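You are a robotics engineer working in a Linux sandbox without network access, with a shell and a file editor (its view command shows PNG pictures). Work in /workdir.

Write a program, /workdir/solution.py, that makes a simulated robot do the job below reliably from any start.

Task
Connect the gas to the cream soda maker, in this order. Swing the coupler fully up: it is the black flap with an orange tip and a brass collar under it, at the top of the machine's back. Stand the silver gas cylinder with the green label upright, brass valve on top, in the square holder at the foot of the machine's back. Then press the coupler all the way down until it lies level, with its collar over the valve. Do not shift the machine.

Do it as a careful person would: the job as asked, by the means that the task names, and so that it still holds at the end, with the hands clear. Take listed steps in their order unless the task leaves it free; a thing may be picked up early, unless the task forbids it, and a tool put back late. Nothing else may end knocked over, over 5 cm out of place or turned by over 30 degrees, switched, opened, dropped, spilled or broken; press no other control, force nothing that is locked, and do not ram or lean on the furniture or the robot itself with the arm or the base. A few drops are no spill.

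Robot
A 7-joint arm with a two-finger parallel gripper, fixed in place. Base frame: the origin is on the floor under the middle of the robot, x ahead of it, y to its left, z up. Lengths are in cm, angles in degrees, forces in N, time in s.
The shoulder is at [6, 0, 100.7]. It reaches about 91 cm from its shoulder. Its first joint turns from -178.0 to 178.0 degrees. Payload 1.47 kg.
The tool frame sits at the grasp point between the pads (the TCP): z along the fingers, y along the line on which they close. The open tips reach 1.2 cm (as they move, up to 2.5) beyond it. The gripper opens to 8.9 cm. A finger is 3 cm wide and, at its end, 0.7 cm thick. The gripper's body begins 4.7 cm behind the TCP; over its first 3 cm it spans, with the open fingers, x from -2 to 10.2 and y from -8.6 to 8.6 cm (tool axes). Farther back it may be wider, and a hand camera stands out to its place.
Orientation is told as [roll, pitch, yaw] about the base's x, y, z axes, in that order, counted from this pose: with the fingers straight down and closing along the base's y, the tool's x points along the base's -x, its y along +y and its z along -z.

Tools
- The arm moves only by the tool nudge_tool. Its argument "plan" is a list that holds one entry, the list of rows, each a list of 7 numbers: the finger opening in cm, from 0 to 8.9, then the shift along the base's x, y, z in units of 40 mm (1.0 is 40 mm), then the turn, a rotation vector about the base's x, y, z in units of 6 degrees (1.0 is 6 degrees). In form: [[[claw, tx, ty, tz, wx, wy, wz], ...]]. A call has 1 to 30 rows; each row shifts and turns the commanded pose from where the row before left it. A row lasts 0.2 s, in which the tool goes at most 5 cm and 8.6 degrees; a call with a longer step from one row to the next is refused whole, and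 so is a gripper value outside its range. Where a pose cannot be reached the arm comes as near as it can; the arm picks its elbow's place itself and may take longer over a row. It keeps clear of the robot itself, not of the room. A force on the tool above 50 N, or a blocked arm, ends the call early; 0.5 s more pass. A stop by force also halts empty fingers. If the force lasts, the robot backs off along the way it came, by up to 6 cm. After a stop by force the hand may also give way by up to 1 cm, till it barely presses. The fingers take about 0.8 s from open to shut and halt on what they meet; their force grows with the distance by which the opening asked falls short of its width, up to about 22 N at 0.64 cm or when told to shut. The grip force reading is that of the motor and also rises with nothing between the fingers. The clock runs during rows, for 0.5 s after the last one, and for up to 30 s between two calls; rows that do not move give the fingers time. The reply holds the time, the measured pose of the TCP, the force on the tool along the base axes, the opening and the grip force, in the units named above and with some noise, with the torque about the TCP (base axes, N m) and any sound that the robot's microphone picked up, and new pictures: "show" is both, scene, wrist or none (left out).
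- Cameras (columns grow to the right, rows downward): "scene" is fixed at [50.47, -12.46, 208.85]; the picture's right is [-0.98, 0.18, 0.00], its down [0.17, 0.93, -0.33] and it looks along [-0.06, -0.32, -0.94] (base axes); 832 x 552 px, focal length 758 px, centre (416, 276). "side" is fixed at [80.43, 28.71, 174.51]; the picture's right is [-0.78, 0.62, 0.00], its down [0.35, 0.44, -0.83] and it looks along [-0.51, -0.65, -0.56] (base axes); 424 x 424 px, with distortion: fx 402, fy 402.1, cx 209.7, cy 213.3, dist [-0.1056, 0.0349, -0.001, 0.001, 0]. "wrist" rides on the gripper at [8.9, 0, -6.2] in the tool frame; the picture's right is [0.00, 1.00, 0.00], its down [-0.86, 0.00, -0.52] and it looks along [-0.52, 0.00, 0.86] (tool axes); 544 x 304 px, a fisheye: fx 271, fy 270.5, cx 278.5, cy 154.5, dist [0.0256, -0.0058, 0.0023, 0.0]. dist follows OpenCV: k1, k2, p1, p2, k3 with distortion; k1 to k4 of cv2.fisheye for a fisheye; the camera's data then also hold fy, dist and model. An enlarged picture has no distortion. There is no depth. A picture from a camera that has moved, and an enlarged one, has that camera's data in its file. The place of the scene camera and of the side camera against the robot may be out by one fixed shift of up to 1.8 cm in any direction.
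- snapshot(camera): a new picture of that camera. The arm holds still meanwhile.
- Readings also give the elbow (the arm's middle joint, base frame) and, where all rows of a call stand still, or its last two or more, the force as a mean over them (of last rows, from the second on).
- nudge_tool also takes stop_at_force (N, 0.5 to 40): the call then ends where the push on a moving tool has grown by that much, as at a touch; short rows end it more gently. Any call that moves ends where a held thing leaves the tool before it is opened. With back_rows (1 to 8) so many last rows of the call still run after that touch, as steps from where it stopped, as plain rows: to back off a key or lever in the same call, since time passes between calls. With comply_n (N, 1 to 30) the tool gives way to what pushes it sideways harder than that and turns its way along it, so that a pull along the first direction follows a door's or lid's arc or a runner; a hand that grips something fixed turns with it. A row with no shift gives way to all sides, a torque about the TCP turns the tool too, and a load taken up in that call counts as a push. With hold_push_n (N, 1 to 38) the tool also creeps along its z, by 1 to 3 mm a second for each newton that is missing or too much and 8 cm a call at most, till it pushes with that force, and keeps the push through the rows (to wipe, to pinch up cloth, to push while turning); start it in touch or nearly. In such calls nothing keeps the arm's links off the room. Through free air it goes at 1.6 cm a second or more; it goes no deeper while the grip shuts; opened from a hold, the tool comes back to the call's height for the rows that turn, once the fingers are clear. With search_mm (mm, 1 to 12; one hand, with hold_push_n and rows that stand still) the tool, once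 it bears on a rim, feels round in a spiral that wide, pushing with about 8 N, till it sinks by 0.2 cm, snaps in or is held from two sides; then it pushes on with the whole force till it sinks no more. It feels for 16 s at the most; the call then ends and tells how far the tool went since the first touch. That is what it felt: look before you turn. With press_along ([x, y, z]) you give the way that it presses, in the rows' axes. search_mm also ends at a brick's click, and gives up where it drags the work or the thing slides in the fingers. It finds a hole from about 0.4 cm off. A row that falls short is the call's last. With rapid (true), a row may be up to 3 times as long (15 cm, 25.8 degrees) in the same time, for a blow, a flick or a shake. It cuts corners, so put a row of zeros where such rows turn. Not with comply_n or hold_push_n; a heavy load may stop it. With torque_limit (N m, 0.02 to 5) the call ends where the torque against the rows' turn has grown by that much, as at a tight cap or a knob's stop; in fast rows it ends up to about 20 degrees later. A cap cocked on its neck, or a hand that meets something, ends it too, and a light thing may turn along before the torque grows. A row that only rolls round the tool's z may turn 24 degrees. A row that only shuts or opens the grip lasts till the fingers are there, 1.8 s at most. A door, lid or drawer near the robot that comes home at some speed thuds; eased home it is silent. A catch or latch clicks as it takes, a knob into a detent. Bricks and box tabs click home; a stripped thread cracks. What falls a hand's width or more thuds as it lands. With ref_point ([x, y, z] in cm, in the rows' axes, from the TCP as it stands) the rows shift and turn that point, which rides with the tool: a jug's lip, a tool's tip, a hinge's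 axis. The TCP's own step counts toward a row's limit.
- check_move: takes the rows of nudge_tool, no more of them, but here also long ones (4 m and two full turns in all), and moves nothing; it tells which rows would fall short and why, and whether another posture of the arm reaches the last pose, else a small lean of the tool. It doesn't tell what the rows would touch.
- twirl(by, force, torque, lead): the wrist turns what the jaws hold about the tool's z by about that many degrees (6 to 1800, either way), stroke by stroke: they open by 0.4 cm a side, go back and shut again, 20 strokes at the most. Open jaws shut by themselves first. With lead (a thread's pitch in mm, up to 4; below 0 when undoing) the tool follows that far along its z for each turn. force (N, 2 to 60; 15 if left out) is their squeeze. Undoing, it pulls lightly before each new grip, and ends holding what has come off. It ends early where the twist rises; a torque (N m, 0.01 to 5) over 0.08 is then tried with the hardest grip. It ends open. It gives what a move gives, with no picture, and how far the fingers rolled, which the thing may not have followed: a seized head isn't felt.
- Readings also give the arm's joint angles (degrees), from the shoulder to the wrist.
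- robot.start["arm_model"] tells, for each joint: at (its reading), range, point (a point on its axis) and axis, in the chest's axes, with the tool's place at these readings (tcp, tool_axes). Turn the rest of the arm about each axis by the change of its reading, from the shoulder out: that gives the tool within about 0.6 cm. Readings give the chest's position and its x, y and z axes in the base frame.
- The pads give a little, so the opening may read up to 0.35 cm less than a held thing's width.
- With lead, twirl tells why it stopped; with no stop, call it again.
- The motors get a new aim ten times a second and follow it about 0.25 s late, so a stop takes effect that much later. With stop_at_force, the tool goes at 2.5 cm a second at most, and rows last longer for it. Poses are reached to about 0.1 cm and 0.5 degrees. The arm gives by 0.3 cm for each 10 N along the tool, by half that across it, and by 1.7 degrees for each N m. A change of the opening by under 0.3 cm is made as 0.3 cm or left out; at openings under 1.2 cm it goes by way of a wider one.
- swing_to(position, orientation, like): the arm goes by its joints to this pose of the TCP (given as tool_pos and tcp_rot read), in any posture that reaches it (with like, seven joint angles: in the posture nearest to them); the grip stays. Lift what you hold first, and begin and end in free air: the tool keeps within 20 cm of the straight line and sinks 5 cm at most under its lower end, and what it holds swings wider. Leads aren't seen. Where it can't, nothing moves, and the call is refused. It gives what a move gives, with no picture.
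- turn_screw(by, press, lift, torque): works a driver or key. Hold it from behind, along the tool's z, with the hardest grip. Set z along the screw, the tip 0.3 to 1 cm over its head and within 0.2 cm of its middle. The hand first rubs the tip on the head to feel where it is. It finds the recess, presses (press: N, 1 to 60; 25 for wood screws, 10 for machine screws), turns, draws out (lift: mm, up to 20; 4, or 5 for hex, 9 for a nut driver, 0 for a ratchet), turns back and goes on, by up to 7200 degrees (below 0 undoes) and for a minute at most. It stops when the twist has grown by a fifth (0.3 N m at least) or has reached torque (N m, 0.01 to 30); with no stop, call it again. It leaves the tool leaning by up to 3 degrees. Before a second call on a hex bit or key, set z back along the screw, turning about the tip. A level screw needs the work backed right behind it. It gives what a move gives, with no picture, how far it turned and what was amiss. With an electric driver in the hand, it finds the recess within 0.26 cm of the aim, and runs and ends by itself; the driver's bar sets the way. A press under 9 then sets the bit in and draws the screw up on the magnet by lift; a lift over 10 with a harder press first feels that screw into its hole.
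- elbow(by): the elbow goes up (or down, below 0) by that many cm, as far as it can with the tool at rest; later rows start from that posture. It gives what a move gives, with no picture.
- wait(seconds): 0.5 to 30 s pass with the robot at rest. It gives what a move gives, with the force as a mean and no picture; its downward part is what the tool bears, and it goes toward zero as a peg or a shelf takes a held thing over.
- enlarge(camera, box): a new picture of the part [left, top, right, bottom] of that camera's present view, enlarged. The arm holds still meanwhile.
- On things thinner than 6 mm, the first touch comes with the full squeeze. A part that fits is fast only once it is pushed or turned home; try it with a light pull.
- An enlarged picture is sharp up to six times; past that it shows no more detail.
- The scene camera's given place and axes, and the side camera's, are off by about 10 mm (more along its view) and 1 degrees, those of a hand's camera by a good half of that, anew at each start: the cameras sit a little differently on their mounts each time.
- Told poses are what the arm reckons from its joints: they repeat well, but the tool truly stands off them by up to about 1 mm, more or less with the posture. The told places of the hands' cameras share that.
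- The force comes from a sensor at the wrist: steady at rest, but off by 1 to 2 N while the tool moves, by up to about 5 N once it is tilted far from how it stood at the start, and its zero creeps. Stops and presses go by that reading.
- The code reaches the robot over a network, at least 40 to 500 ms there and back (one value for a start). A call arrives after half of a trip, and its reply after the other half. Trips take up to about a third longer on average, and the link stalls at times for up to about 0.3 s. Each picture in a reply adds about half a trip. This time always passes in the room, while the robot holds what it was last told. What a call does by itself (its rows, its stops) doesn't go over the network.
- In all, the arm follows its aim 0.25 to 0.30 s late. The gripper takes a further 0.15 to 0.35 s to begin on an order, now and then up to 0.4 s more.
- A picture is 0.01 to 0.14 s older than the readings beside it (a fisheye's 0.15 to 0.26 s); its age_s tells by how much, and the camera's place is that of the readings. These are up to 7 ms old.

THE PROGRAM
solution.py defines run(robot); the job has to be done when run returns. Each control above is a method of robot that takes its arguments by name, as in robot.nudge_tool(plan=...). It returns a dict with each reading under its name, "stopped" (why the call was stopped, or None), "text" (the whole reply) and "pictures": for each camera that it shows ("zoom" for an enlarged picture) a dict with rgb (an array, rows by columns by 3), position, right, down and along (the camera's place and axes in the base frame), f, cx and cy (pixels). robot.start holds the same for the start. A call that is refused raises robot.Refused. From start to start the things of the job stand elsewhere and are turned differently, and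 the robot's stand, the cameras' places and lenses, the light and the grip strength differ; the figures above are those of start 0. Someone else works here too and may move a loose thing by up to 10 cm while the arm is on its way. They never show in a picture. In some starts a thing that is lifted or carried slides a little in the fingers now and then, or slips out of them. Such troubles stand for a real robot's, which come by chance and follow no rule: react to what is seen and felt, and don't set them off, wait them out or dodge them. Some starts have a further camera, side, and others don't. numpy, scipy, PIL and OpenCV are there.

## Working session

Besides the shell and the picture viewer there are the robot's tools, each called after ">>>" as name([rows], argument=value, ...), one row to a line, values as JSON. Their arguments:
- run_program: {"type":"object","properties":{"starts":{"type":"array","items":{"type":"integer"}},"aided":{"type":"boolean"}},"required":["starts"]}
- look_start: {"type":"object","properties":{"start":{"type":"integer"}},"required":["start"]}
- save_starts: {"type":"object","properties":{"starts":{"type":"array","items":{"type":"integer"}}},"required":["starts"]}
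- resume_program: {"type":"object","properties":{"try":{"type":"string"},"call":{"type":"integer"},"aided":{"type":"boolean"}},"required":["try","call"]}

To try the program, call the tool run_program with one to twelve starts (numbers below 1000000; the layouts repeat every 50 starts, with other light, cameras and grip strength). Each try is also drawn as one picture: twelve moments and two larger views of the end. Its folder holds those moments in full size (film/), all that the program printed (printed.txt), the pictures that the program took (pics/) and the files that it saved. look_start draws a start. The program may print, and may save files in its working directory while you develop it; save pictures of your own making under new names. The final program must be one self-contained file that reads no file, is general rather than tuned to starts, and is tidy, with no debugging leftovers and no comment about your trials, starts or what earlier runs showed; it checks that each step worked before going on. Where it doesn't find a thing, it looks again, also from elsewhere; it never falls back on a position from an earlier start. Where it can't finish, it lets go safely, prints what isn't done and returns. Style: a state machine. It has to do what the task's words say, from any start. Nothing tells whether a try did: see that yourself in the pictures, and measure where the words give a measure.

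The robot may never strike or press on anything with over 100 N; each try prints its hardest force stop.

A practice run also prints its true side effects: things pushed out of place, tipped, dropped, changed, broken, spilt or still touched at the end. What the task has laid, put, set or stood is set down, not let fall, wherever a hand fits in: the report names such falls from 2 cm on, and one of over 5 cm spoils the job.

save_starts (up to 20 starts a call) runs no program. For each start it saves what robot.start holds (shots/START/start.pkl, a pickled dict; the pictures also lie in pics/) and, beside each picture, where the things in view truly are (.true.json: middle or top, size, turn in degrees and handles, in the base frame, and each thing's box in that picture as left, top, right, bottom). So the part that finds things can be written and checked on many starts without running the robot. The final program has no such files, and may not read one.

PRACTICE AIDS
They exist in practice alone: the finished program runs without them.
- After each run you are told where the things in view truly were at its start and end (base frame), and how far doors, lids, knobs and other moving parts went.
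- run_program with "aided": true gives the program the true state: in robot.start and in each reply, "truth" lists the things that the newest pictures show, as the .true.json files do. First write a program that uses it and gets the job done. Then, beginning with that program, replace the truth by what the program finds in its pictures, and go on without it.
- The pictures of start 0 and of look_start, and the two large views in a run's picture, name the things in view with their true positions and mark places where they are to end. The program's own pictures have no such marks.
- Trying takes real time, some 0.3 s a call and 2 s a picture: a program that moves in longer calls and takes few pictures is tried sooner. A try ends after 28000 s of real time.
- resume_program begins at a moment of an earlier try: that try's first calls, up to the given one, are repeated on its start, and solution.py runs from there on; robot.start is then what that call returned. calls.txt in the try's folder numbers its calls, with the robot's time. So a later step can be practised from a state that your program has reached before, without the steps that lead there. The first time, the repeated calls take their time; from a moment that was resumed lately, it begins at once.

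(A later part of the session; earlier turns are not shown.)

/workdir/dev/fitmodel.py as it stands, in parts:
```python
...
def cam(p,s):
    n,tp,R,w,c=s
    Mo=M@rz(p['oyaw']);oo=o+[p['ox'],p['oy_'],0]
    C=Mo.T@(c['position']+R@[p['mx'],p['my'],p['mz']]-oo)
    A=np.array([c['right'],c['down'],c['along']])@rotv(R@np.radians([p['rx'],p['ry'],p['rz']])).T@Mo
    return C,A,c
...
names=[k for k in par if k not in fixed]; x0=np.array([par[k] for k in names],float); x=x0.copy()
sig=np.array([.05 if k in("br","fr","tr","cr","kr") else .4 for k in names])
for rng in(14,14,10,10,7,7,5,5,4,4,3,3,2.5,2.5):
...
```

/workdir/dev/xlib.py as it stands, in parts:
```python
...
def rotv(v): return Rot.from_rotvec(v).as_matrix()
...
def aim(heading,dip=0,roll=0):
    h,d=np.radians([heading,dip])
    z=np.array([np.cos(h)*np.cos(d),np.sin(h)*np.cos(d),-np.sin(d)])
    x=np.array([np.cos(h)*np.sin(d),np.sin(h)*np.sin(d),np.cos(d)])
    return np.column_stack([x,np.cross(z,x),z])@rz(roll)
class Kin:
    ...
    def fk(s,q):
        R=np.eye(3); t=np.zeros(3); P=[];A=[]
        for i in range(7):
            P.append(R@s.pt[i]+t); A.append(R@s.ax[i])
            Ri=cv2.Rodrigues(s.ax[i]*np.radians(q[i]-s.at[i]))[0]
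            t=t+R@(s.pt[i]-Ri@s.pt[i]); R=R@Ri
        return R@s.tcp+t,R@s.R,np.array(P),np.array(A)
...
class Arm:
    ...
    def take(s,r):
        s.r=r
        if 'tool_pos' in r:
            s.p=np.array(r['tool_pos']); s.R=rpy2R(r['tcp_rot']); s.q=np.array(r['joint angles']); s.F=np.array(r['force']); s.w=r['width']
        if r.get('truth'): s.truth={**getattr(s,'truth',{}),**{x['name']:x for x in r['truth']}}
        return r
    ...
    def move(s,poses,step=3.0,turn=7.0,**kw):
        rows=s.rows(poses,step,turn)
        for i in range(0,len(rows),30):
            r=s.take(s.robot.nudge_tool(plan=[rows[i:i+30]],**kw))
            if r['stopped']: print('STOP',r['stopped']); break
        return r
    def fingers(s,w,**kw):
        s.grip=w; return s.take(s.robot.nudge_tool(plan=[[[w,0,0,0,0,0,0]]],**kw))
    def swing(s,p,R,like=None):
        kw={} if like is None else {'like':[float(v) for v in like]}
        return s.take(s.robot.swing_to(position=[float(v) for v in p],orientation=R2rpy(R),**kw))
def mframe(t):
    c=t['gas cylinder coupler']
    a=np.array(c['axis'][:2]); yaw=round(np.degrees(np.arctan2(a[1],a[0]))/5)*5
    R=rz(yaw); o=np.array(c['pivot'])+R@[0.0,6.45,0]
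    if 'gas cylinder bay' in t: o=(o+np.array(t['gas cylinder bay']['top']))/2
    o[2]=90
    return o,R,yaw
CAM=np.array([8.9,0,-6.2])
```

View /workdir/dev/a.png

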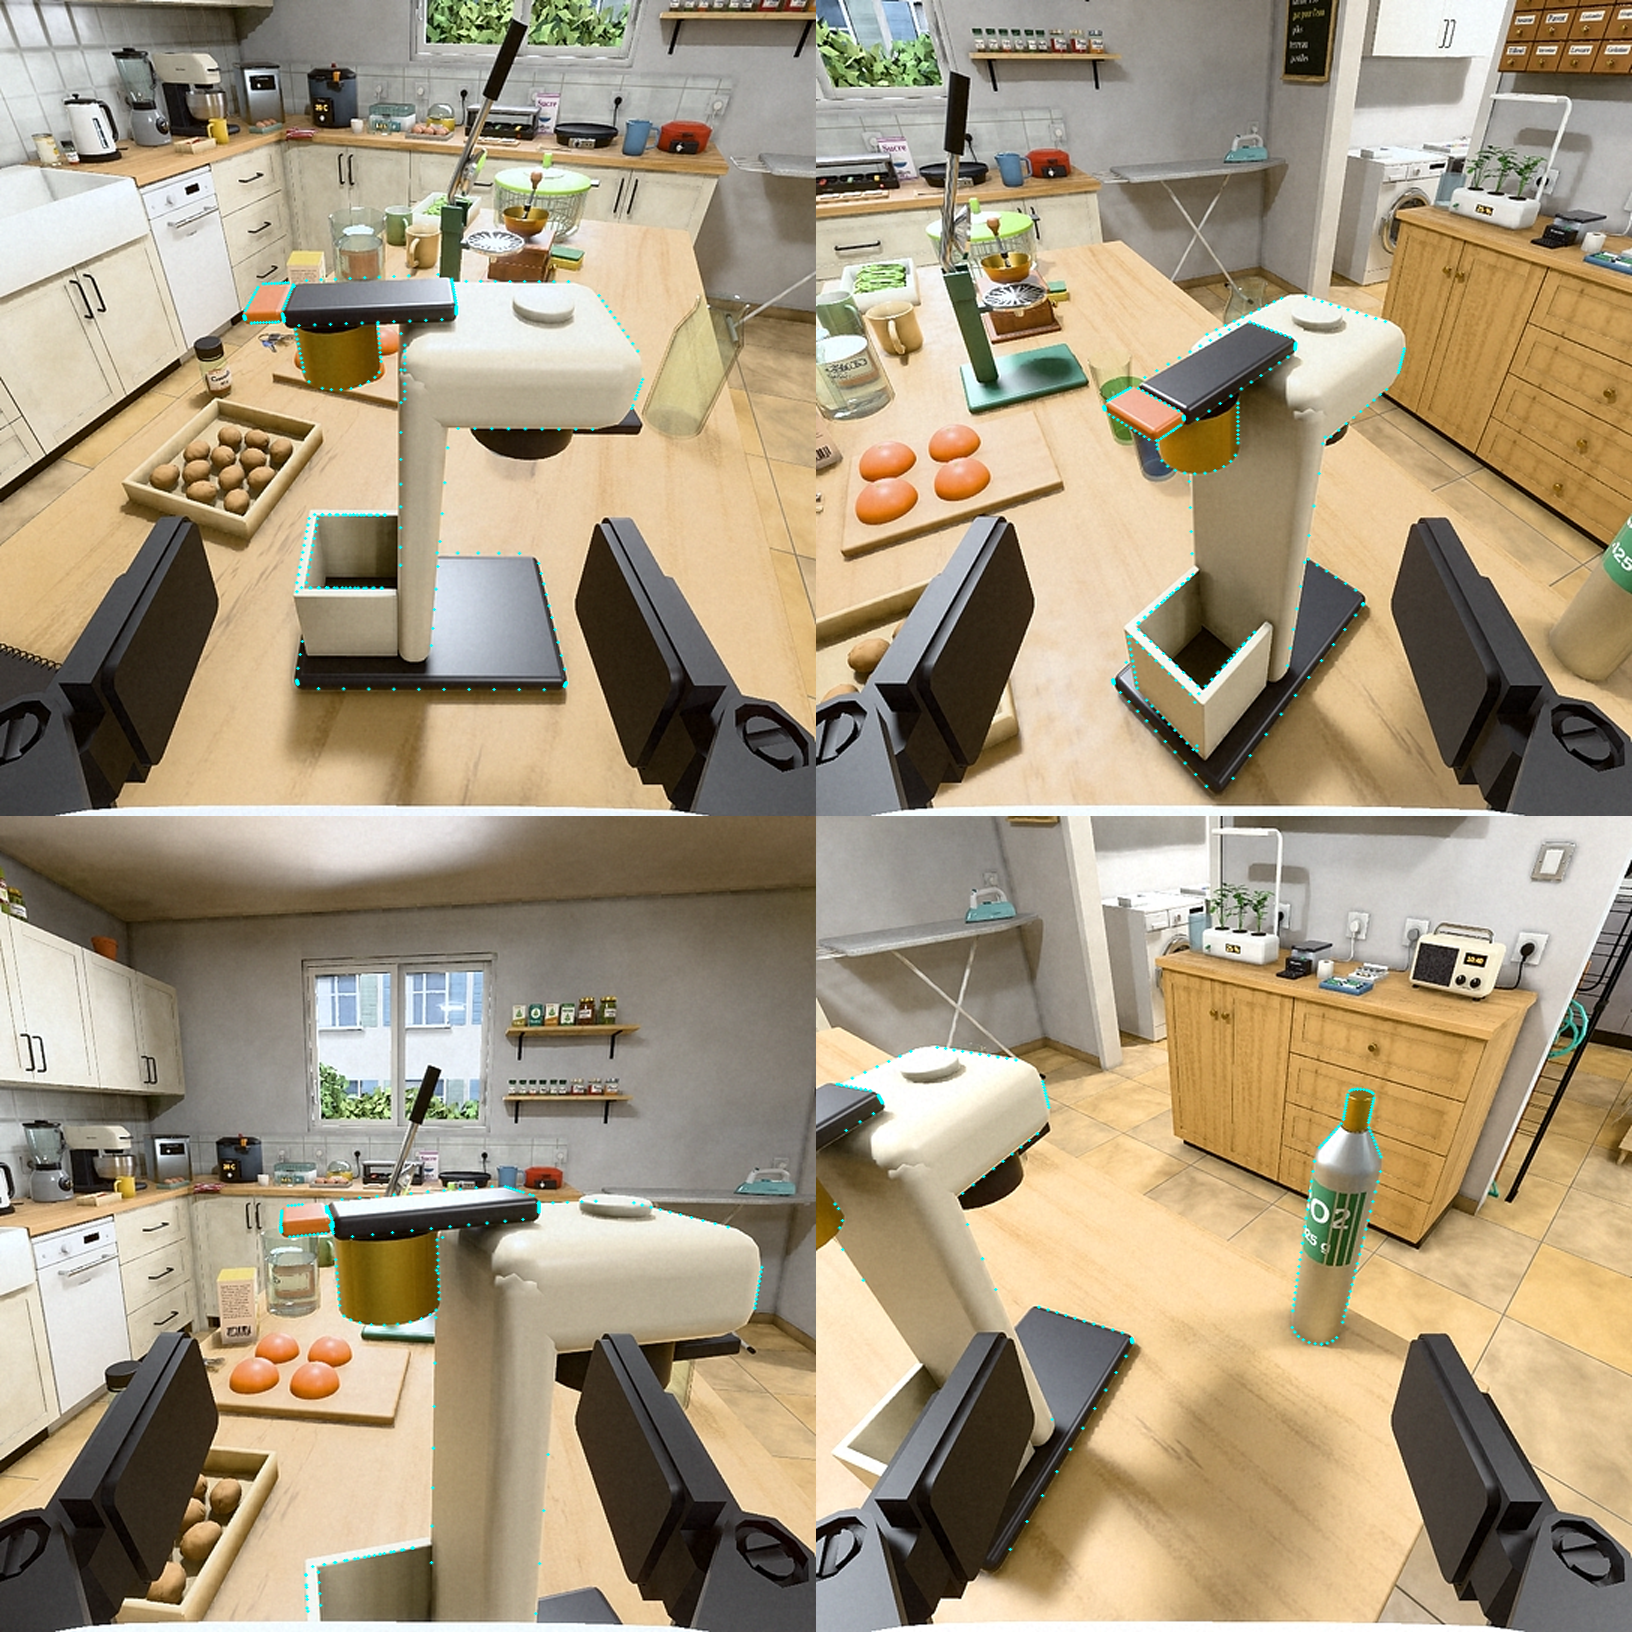

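```bash
cd /workdir/dev; sed -i "s/^par.update.*/par.update(hz=11.9,kz0=29.4,oz=-4.6,or_=2.45,hx=4.55,hi=3.8,hy=4.47,hiy=3.7,mx=.5,my=.18,mz=-.87,rx=.1,ry=.14,rz=-.22,f0=-.7,kr=2,fr=.35,tr=.35,cy1=-4,by1=5.4,by0=-19.3,ky1=-4.2)/; s/for rng in(14.*/for rng in(5,5,4,4,3,3,3,2.5,2.5,2.5,2.5,2.5):/; s/sig=np.array(\[.05/sig=np.array([.2/" fitmodel.py; python3 fitmodel.py | tail -2
```

```text
2.5 3988 0.48453476630550535
{'bx': 6.99, 'by0': -19.31, 'by1': 5.33, 'bz': 2.0, 'br': 0.66, 'hx': 4.62, 'hy': 4.4, 'hi': 3.84, 'hiy': 3.67, 'hz': 11.74, 'cx': 5.56, 'cy0': -6.99, 'cy1': -4.04, 'cr': 1.37, 'kx': 5.61, 'ky0': -17.49, 'ky1': -3.92, 'kz0': 29.3, 'kz1': 34.87, 'kr': 2.01, 'fx': 2.09, 'f0': -0.7, 'f1': 8.93, 'ft': 0.54, 'fr': 0.3, 'tx': 2.01, 't1': 11.13, 'tt': 0.38, 'tz': 0.09, 'tr': 0.3, 'or_': 2.47, 'oy': 6.34, 'oz': -4.65, 'py': -6.45, 'pz': 35.7, 'gx': -26.34, 'gy': -29.57, 'gr': 2.99, 'g1': 23.66, 'g2': 27.0, 'gn': 1.11, 'gv': 1.06, 'g3': 29.83, 'mx': 0.48, 'my': 0.2, 'mz': -0.86, 'rx': 0.12, 'ry': 0.16, 'rz': -0.19, 'ox': 0.0, 'oy_': 0.0, 'oyaw': 0.0}
```

```bash
cd /workdir/dev; sed -i "s/oo=o+\[p\['ox'\],p\['oy_'\],0\]/oo=o+M@[p['ox'],0,p['oy_']]/; s/^fixed=.*/fixed=('py','pz','bz')/" fitmodel.py; python3 fitmodel.py | tail -2
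```

```text
2.5 4043 0.2642794493514154
{'bx': 6.87, 'by0': -19.32, 'by1': 5.39, 'bz': 2.0, 'br': 0.6, 'hx': 4.56, 'hy': 4.46, 'hi': 3.81, 'hiy': 3.72, 'hz': 11.92, 'cx': 5.45, 'cy0': -6.96, 'cy1': -3.97, 'cr': 1.32, 'kx': 5.52, 'ky0': -17.42, 'ky1': -3.93, 'kz0': 29.42, 'kz1': 35.0, 'kr': 1.95, 'fx': 1.94, 'f0': -0.75, 'f1': 8.97, 'ft': 0.59, 'fr': 0.38, 'tx': 2.0, 't1': 11.16, 'tt': 0.43, 'tz': 0.22, 'tr': 0.39, 'or_': 2.45, 'oy': 6.39, 'oz': -4.54, 'py': -6.45, 'pz': 35.7, 'gx': -26.24, 'gy': -29.55, 'gr': 2.99, 'g1': 23.73, 'g2': 27.02, 'gn': 1.13, 'gv': 1.06, 'g3': 29.92, 'mx': 0.49, 'my': 0.2, 'mz': -0.9, 'rx': 0.11, 'ry': 0.15, 'rz': -0.21, 'ox': -0.15, 'oy_': -0.07, 'oyaw': 0.02}
```

```bash
cd /workdir/dev; cat > e2.py <<'E'
PIV=np.array([0,-6.45,35.7])
def flapR(th): return rotv([np.radians(th),0,0])
FING=np.array([[x,y,z] for x in np.linspace(-1.5,1.5,16) for y in np.linspace(-.7,.7,8) for z in np.linspace(-2,2.5,19)])
def pusher(th,R,side,s=10.6,gap=0):
    F=flapR(th); L=(FING-[0,0,2.5])@R.T@F+[0.6,s,0]
    m=(np.abs(L[:,0])<2)&(L[:,1]<11.0)
    t=-0.2-L[m,2].max()-gap if side<0 else 0.65-L[m,2].min()+gap
    return PIV+F@[0.6,s,t]-2.5*R[:,2]
def run(robot):
    a=Arm(robot); o,M,yaw=mframe(a.truth)
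    W=lambda v:o+M@np.array(v,float)
    def log(n): print(n,(M.T@(a.p-o)).round(2),'q',a.q.round(0),'F',M.T@a.F,'el',(M.T@(np.array(a.r['elbow'])-o)).round(0),'th',a.truth['gas cylinder coupler']['now'],[l for l in a.r['text'].split('\n') if 'sound' in l or 'hear' in l])
    a.move([(a.p+[0,0,10],None)]); log('up')
    def view(n,c,head,dip,roll=0):
        R=aim(yaw+head,dip,roll); p=W(c)-R@CAM
        a.move([(p,R)]); log(n+' err %.1f'%np.linalg.norm(a.p-p))
    view('u',(-32,12,46),-25,70,-179)
    view('u2',(-26,16,50),-25,40,-90)
    view('a',(-26,14,50),-30,12)
    Rm=aim(-15,8); R=M@Rm
    a.fingers(0.0)
    p0=pusher(-3,Rm,-1,gap=1.0)
    a.move([(W(p0-8*Rm[:,2]),R),(W(p0),R)],show='both'); log('under')
    for th in [-3,0,3,6,10,15,25,40,55,70,85,95,100,105,108,110]:
        a.move([(W(pusher(th,Rm,-1)),R)],step=.5,show='both' if th in(40,100) else 'scene'); log(f'up {th}')
    a.move([(W(pusher(110,Rm,-1,gap=1.5)),R)]); log('off')
    a.move([(a.p-10*R[:,2],R)],show='both'); log('off')
    p0=pusher(110,Rm,1,gap=1.5)
    a.move([(W(p0-8*Rm[:,2]),R),(W(p0),R)],show='both'); log('behind')
    for th in [110,105,100,85,70,55,40,25,15,10,6,3,0,-2,-3,-4]:
        a.move([(W(pusher(th,Rm,1)),R)],step=.5,show='both' if th in(40,0) else 'scene'); log(f'down {th}')
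    a.move([(a.p+[0,0,3],R)],show='scene'); log('off')
E
cat xlib.py e2.py > ../solution.py
```

```text
(no output)
```

>>> run_program(starts=[16], aided=true)

```text
start 16: the program ran to its end; ended at 84 s after 42 calls; force stops 0; side effects: none; picture: runs/008_start16/film.png
truly, at the start (base frame, cm): gas cylinder coupler middle [9.1, 74.0, 124.2], turned to -3.0 degrees (shut -3.0, open 110.0); spare gas cylinder middle [44.4, 70.2, 105.0], turned -12.0 degrees; gas cylinder bay top [8.3, 73.8, 92.0], turned 110.0 degrees
truly, at the end (base frame, cm): gas cylinder coupler middle [9.1, 74.0, 124.2], turned to -3.0 degrees (shut -3.0, open 110.0); spare gas cylinder middle [44.4, 70.2, 105.0], turned -12.0 degrees; soda maker gas button middle [20.0, 78.0, 125.4], slid to -0.0 (shut 0.0, open 0.4); soda maker clamp middle [20.6, 78.2, 117.6], slid to 0.07 (shut 0.0, open 3.8); soda maker middle [14.8, 76.1, 107.5], turned 110.0 degrees; walnut middle [-11.5, 81.6, 92.1], turned 114.0 degrees; walnut middle [-10.9, 86.2, 92.1], turned 46.0 degrees; walnut middle [-16.5, 81.4, 92.1], turned -151.0 degrees; walnut middle [-14.6, 84.9, 92.1], turned 89.0 degrees
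truly, parts that move: gas cylinder coupler turns from -3 (shut) to 110 (open) degrees: -3 at the start, -3 to 109.7 on the way, -3 at the end; soda maker gas button slides from 0 (shut) to 4 (open) mm: -0 at the start, -0 to -0 on the way, -0 at the end; soda maker clamp slides from 0 (shut) to 38 (open) mm: 0.2 at the start, 0.2 to 0.7 on the way, 0.7 at the end
9] q [ 36.  42.  74.  65. -49.  17.   8.] F [0.42 0.27 0.5 ] el [-58.   9.  32.] th 109.6 []
off [-1.76 -6.83 46.89] q [ 36.  39.  73.  67. -49.  16.  12.] F [-0.2   0.61  0.1 ] el [-58.  10.  32.] th 109.7 []
off [-11.37  -4.25  48.3 ] q [  0.  32.  98.  91. -46.  12.  15.] F [-0.17 -0.47  0.2 ] el [-69.  12.  36.] th 109.6 []
behind [ -1.8  -13.    44.77] q [ 38.  48.  75.  59. -47.  18.   0.] F [-0.25  0.2   0.1 ] el [-57.   7.  29.] th 109.6 []
down 110 [ -1.76 -11.46  45.23] q [ 37.  47.  76.  61. -50.  18.   4.] F [-0.09  0.03  0.6 ] el [-57.   8.  30.] th 105.5 []
down 105 [ -1.84 -10.68  45.73] q [ 37.  46.  75.  62. -50.  18.   5.] F [ 0.21 -0.29  0.3 ] el [-57.   8.  30.] th 101.5 []
down 100 [-1.77 -9.67 46.09] q [ 37.  44.  74.  63. -50.  18.   8.] F [-0.14 -0.38 -0.1 ] el [-58.   9.  31.] th 95.9 []
down 85 [-1.85 -7.01 46.9 ] q [ 36.  40.  73.  66. -50.  16.  12.] F [-0.17 -0.47  0.3 ] el [-58.  10.  32.] th 82.2 []
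down 70 [-1.75 -4.26 46.67] q [ 34.  36.  72.  71. -51.  14.  16.] F [-0.03 -0.09  0.4 ] el [-59.  11.  33.] th 67.4 []
down 55 [-1.77 -1.84 46.14] q [ 34.  31.  69.  76. -52.  10.  23.] F [ 0.12 -0.26  0.2 ] el [-60.  12.  35.] th 55.4 []
down 40 [-1.83  0.77 44.73] q [ 33.  26.  66.  81. -53.   6.  29.] F [ 0.02 -0.54  0.2 ] el [-60.  14.  36.] th 40.1 []
down 25 [-1.76  2.93 42.66] q [ 36.  21.  59.  86. -55.   1.  37.] F [ 0.15 -0.48  0.2 ] el [-61.  16.  37.] th 25.3 []
down 15 [-1.82  3.77 41.1 ] q [ 39.  19.  54.  88. -61.  -2.  45.] F [-0.07 -0.19  0.4 ] el [-61.  17.  37.] th 15.0 []
down 10 [-1.71  4.26 39.88] q [ 43.  17.  47.  89. -64.  -4.  51.] F [-0.28  0.1   0.5 ] el [-60.  18.  38.] th 0.9 []
down 6 [-1.85  4.5  39.4 ] q [ 46.  16.  43.  90. -66.  -6.  54.] F [ 0.09 -0.03  0.1 ] el [-60.  18.  38.] th 0.9 []
down 3 [-1.83  4.64 38.73] q [ 50.  15.  37.  90. -70.  -8.  59.] F [ 0.21 -0.29  0.5 ] el [-60.  19.  38.] th 0.9 []
down 0 [-1.79  4.82 38.23] q [ 54.  15.  32.  89. -73.  -9.  64.] F [-0.02 -0.63  1.  ] el [-60.  19.  38.] th 0.6 []
down -2 [-1.74  4.89 38.11] q [ 59.  14.  26.  88. -77. -10.  69.] F [ 1.04 -0.06  3.5 ] el [-59.  20.  38.] th 0.1 []
down -3 [-1.76  4.91 37.79] q [ 64.  14.  20.  87. -81. -11.  74.] F [1.91 0.26 4.5 ] el [-59.  20.  38.] th -1.5 []
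down -4 [-1.76  4.91 37.68] q [ 67.  14.  16.  86. -85. -11.  79.] F [2.91 0.11 6.1 ] el [-59.  20.  38.] th -2.2 []
off [-1.87  4.88 40.07] q [ 45.  15.  45.  91. -59.  -5.  48.] F [ 0.02 -0.54  0.6 ] el [-60.  19.  38.] th -3.0 ['heard: click']
```

```bash
cd /workdir; head -24 runs/008_start16/printed.txt
```

```text
up [-68.86   0.76  43.01] q [  73.  -21.  -30.   67.  -14.  130. -144.] F [-0.15  0.16 -0.1 ] el [-75.  29.  40.] th -3.0 []
u err 0.2 [-22.48   7.26  43.09] q [  71.   10.   20.   48.   -6.  103. -175.] F [ 0.15 -0.16 -0.1 ] el [-60.  23.  39.] th -3.0 []
u2 err 0.1 [-25.54   6.02  45.99] q [  55.  -25.   18.   98.   18.   57. -103.] F [ 0.06 -0.13  0.1 ] el [-72.  35.  39.] th -3.0 []
a err 0.1 [-22.34  11.82  40.01] q [ 46. -44.  41. 131.  59.   9. -32.] F [ 0.44 -0.26  0.5 ] el [-73.  45.  35.] th -3.0 []
under [-1.88  4.59 32.41] q [105.  15. -27. 102. -43. -24.  45.] F [ 0.19 -0.07  0.4 ] el [-57.  24.  38.] th -3.0 []
up -3 [-1.71  4.7  33.35] q [104.  14. -25. 100. -45. -23.  46.] F [-0.15  0.48 -0.2 ] el [-57.  24.  38.] th -3.0 []
up 0 [-1.86  4.77 34.36] q [102.  14. -23.  99. -48. -22.  49.] F [ 0.89  0.1  -2.1 ] el [-57.  24.  38.] th 2.0 []
up 3 [-1.77  4.84 34.16] q [101.  14. -22.  98. -50. -21.  50.] F [ 0.14  0.38 -1.4 ] el [-57.  24.  38.] th 1.1 []
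up 6 [-1.74  5.   35.23] q [ 97.  13. -18.  96. -53. -19.  54.] F [ 0.08 -0.67 -2.2 ] el [-58.  23.  38.] th 6.5 []
up 10 [-1.87  4.93 35.88] q [ 94.  13. -14.  95. -58. -18.  57.] F [ 0.09 -0.03 -0.5 ] el [-58.  23.  38.] th 9.9 []
up 15 [-1.74  5.06 36.84] q [ 85.  13.  -4.  91. -68. -16.  66.] F [ 0.12 -0.26  0.1 ] el [-58.  22.  38.] th 14.6 []
up 25 [-1.84  4.51 38.82] q [ 47.  16.  42.  90. -68.  -7.  56.] F [ 0.29  0.21 -0.7 ] el [-60.  18.  38.] th 25.0 []
up 40 [-1.74  3.57 41.46] q [ 38.  20.  55.  88. -60.  -1.  44.] F [ 0.17  0.47 -0.3 ] el [-60.  17.  37.] th 39.4 []
up 55 [-1.79  1.3  44.02] q [ 34.  25.  65.  83. -55.   5.  33.] F [-0.21  0.29  0.2 ] el [-60.  14.  36.] th 56.7 []
up 70 [-1.8  -1.23 45.6 ] q [ 33.  31.  70.  77. -52.  10.  24.] F [-0.06  0.13  0.4 ] el [-60.  12.  35.] th 72.1 []
up 85 [-1.77 -3.99 46.53] q [ 34.  35.  71.  72. -51.  13.  18.] F [0.04 0.41 0.2 ] el [-59.  11.  34.] th 87.0 []
up 95 [-1.85 -5.87 46.63] q [ 35.  38.  72.  69. -50.  15.  14.] F [ 0.15 -0.16  0.5 ] el [-59.  10.  33.] th 97.4 []
up 100 [-1.78 -6.58 46.71] q [ 35.  39.  73.  68. -50.  16.  12.] F [0.01 0.32 0.3 ] el [-58.  10.  32.] th 100.6 []
up 105 [-1.79 -7.37 46.5 ] q [ 36.  40.  73.  67. -50.  16.  11.] F [0.26 0.44 0.2 ] el [-58.  10.  32.] th 105.3 []
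up 108 [-1.82 -7.9  46.59] q [ 36.  41.  73.  66. -49.  16.  10.] F [0.01 0.32 0.1 ] el [-58.   9.  32.] th 107.8 []
up 110 [-1.76 -8.2  46.49] q [ 36.  42.  74.  65. -49.  17.   8.] F [0.42 0.27 0.5 ] el [-58.   9.  32.] th 109.6 []
off [-1.76 -6.83 46.89] q [ 36.  39.  73.  67. -49.  16.  12.] F [-0.2   0.61  0.1 ] el [-58.  10.  32.] th 109.7 []
off [-11.37  -4.25  48.3 ] q [  0.  32.  98.  91. -46.  12.  15.] F [-0.17 -0.47  0.2 ] el [-69.  12.  36.] th 109.6 []
behind [ -1.8  -13.    44.77] q [ 38.  48.  75.  59. -47.  18.   0.] F [-0.25  0.2   0.1 ] el [-57.   7.  29.] th 109.6 []
```

View /workdir/runs/008_start16/film.png

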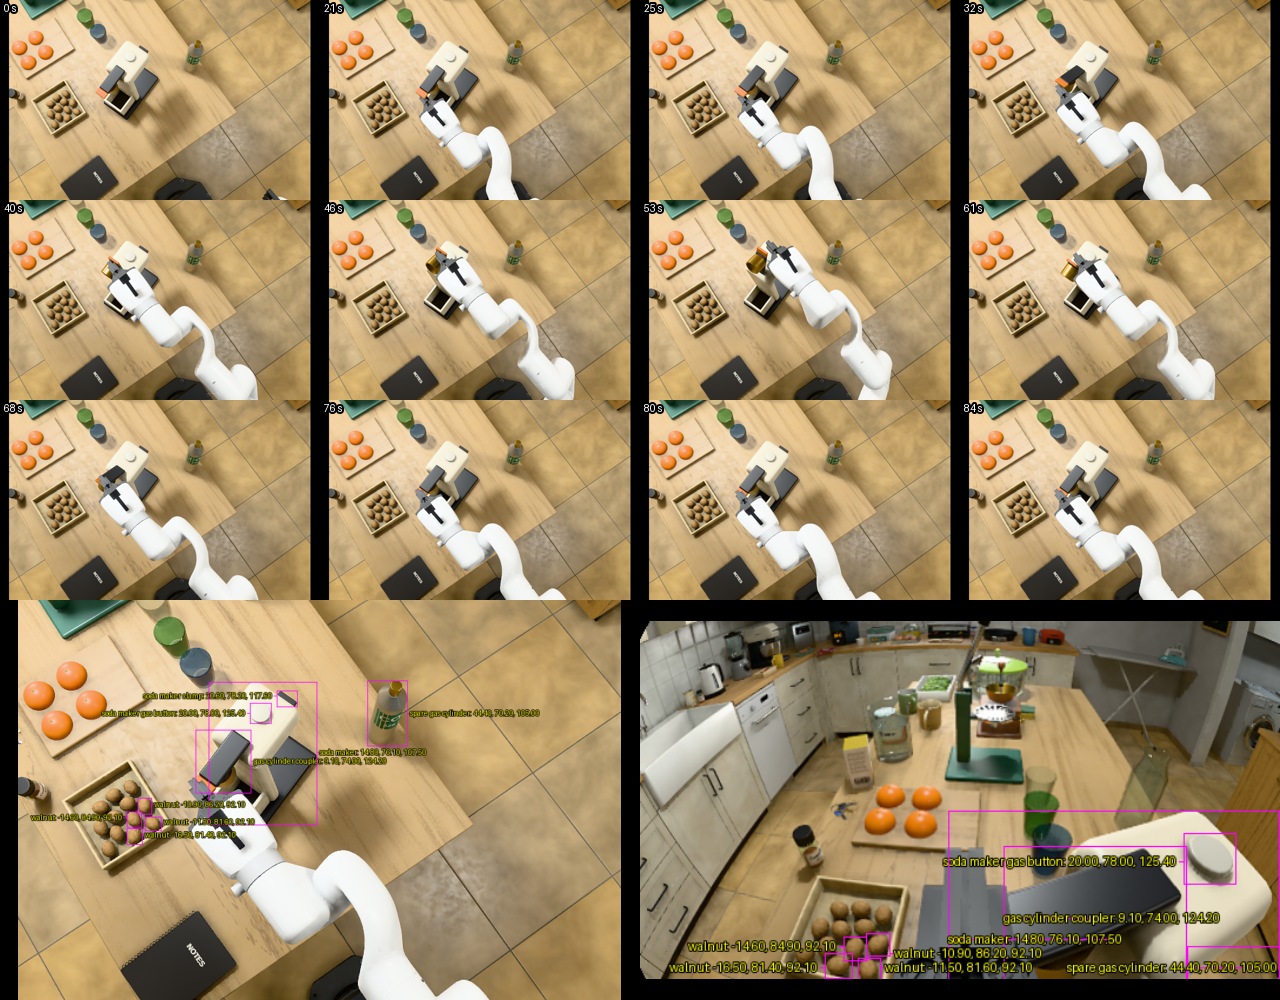

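```bash
cd /workdir/dev; cat > e3.py <<'E'
def run(robot):
    a=Arm(robot); o,M,yaw=mframe(a.truth)
    W=lambda v:o+M@np.array(v,float)
    L=lambda p:M.T@(np.array(p)-o)
    def log(n,t=None): print(n,L(a.p).round(1),'' if t is None else 'e%.1f'%np.linalg.norm(L(a.p)-t),'q',a.q.round(0).astype(int),'F',(M.T@a.F).round(1),'el',L(a.r['elbow']).round(0),'wr',L(a.kin.fk(a.q)[2][4]).round(0),'t',a.r['time_s'],a.r.get('heard',''))
    def go(n,p,h,d,**kw):
        a.move([(W(p),aim(yaw+h,d))],**kw); log(n,np.array(p))
    a.move([(a.p+[0,0,10],None)])
    def view(n,c,head,dip,roll=0):
        R=aim(yaw+head,dip,roll); p=W(c)-R@CAM
        a.move([(p,R)])
    view('u',(-32,12,46),-25,70,-179)
    view('u2',(-26,16,50),-25,40,-90)
    view('a',(-26,14,50),-30,12)
    Rm=aim(-15,8); R=M@Rm
    a.fingers(0.0)
    p0=pusher(-3,Rm,-1,gap=1.0)
    a.move([(W(p0-8*Rm[:,2]),R),(W(p0),R)]); log('under')
    a.move([(W(pusher(th,Rm,-1)),R) for th in range(0,111,10)],step=1); log('up')
    a.move([(W(pusher(110,Rm,-1,gap=1.5)),R),(W(pusher(110,Rm,-1,gap=1.5))-12*R[:,2],R)],show='scene'); log('off')
    a.fingers(8.9)
    g=L(a.truth['spare gas cylinder']['centre']); S=L([6,0,100.7]); az=np.degrees(np.arctan2(g[1]-S[1],g[0]-S[0]))
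    h=-45 if g[0]>-10 else (-65 if g[0]>-18 else -90)
    D=15; z=aim(h)[:,2]; G=np.array([g[0],g[1],17])-.5*z
    print('cyl',g,'az',az,'h',h)
    ready=np.array([-20,0,42.]); azb=np.degrees(np.arctan2(*(W(ready+[-12,20,0])[:2]-[6,0])[::-1]))
    a.swing(W(ready),aim(yaw-75,D),like=[azb-35,-30,45,115,-60,50,85]); log('ready')
    go('over',G-11*z+[0,0,20],h,D)
    go('pre',G-11*z,h,D,show='wrist')
    go('at',G,h,D,step=1.5)
    a.fingers(0,show='both'); log('shut'); print(a.w,a.r['grip_force'])
    go('lift',G+[0,0,3],h,D,step=1)
    a.take(robot.wait(seconds=1)); log('w'); print(a.r['torque'])
    go('out',(-20,min(G[1]+8,-5),20),min(h,-60),D,step=2)
    go('mid',(-16,8,31),-75,D,step=2)
    z=aim(-75)[:,2]; P=np.array([0,0,31.5])-.5*z
    go('front',P-8*z,-75,D,step=2)
    go('above',P,-75,D,step=1.5,show='both'); print(L(a.truth['spare gas cylinder']['centre']),a.truth['spare gas cylinder']['tilt'])
    go('in',P-[0,0,11.5],-75,D,step=.5,stop_at_force=6)
    go('down',P-[0,0,14],-75,D,step=.15,stop_at_force=6)
    a.fingers(7.5,show='scene'); log('open')
    go('back',L(a.p)-12*z,-75,D,step=1.5,show='both');print(L(a.truth['spare gas cylinder']['centre']),a.truth['spare gas cylinder']['tilt'])
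    go('rise',(-14,12,44),-50,8)
    a.fingers(0)
    p0=pusher(110,Rm,1,gap=1.5)
    a.move([(W(p0-10*Rm[:,2]),R),(W(p0),R)]); log('behind',p0)
    a.move([(W(pusher(th,Rm,1)),R) for th in range(110,0,-10)],step=1,show='scene'); log('down')
    for th in (4,1,-1,-3,-4,-5,-6):
        a.move([(W(pusher(th,Rm,1)),R)],step=.2); log('press %d %s'%(th,a.truth['gas cylinder coupler']['now']))
    a.move([(a.p+[0,0,3],R),(a.p+[0,0,3]-10*R[:,2],R)],show='both'); log('off')
E
sed -n '1,/^def run/p' e2.py | head -n -1 > push.py
cat xlib.py push.py e3.py > ../solution.py
```

```text
(no output)
```

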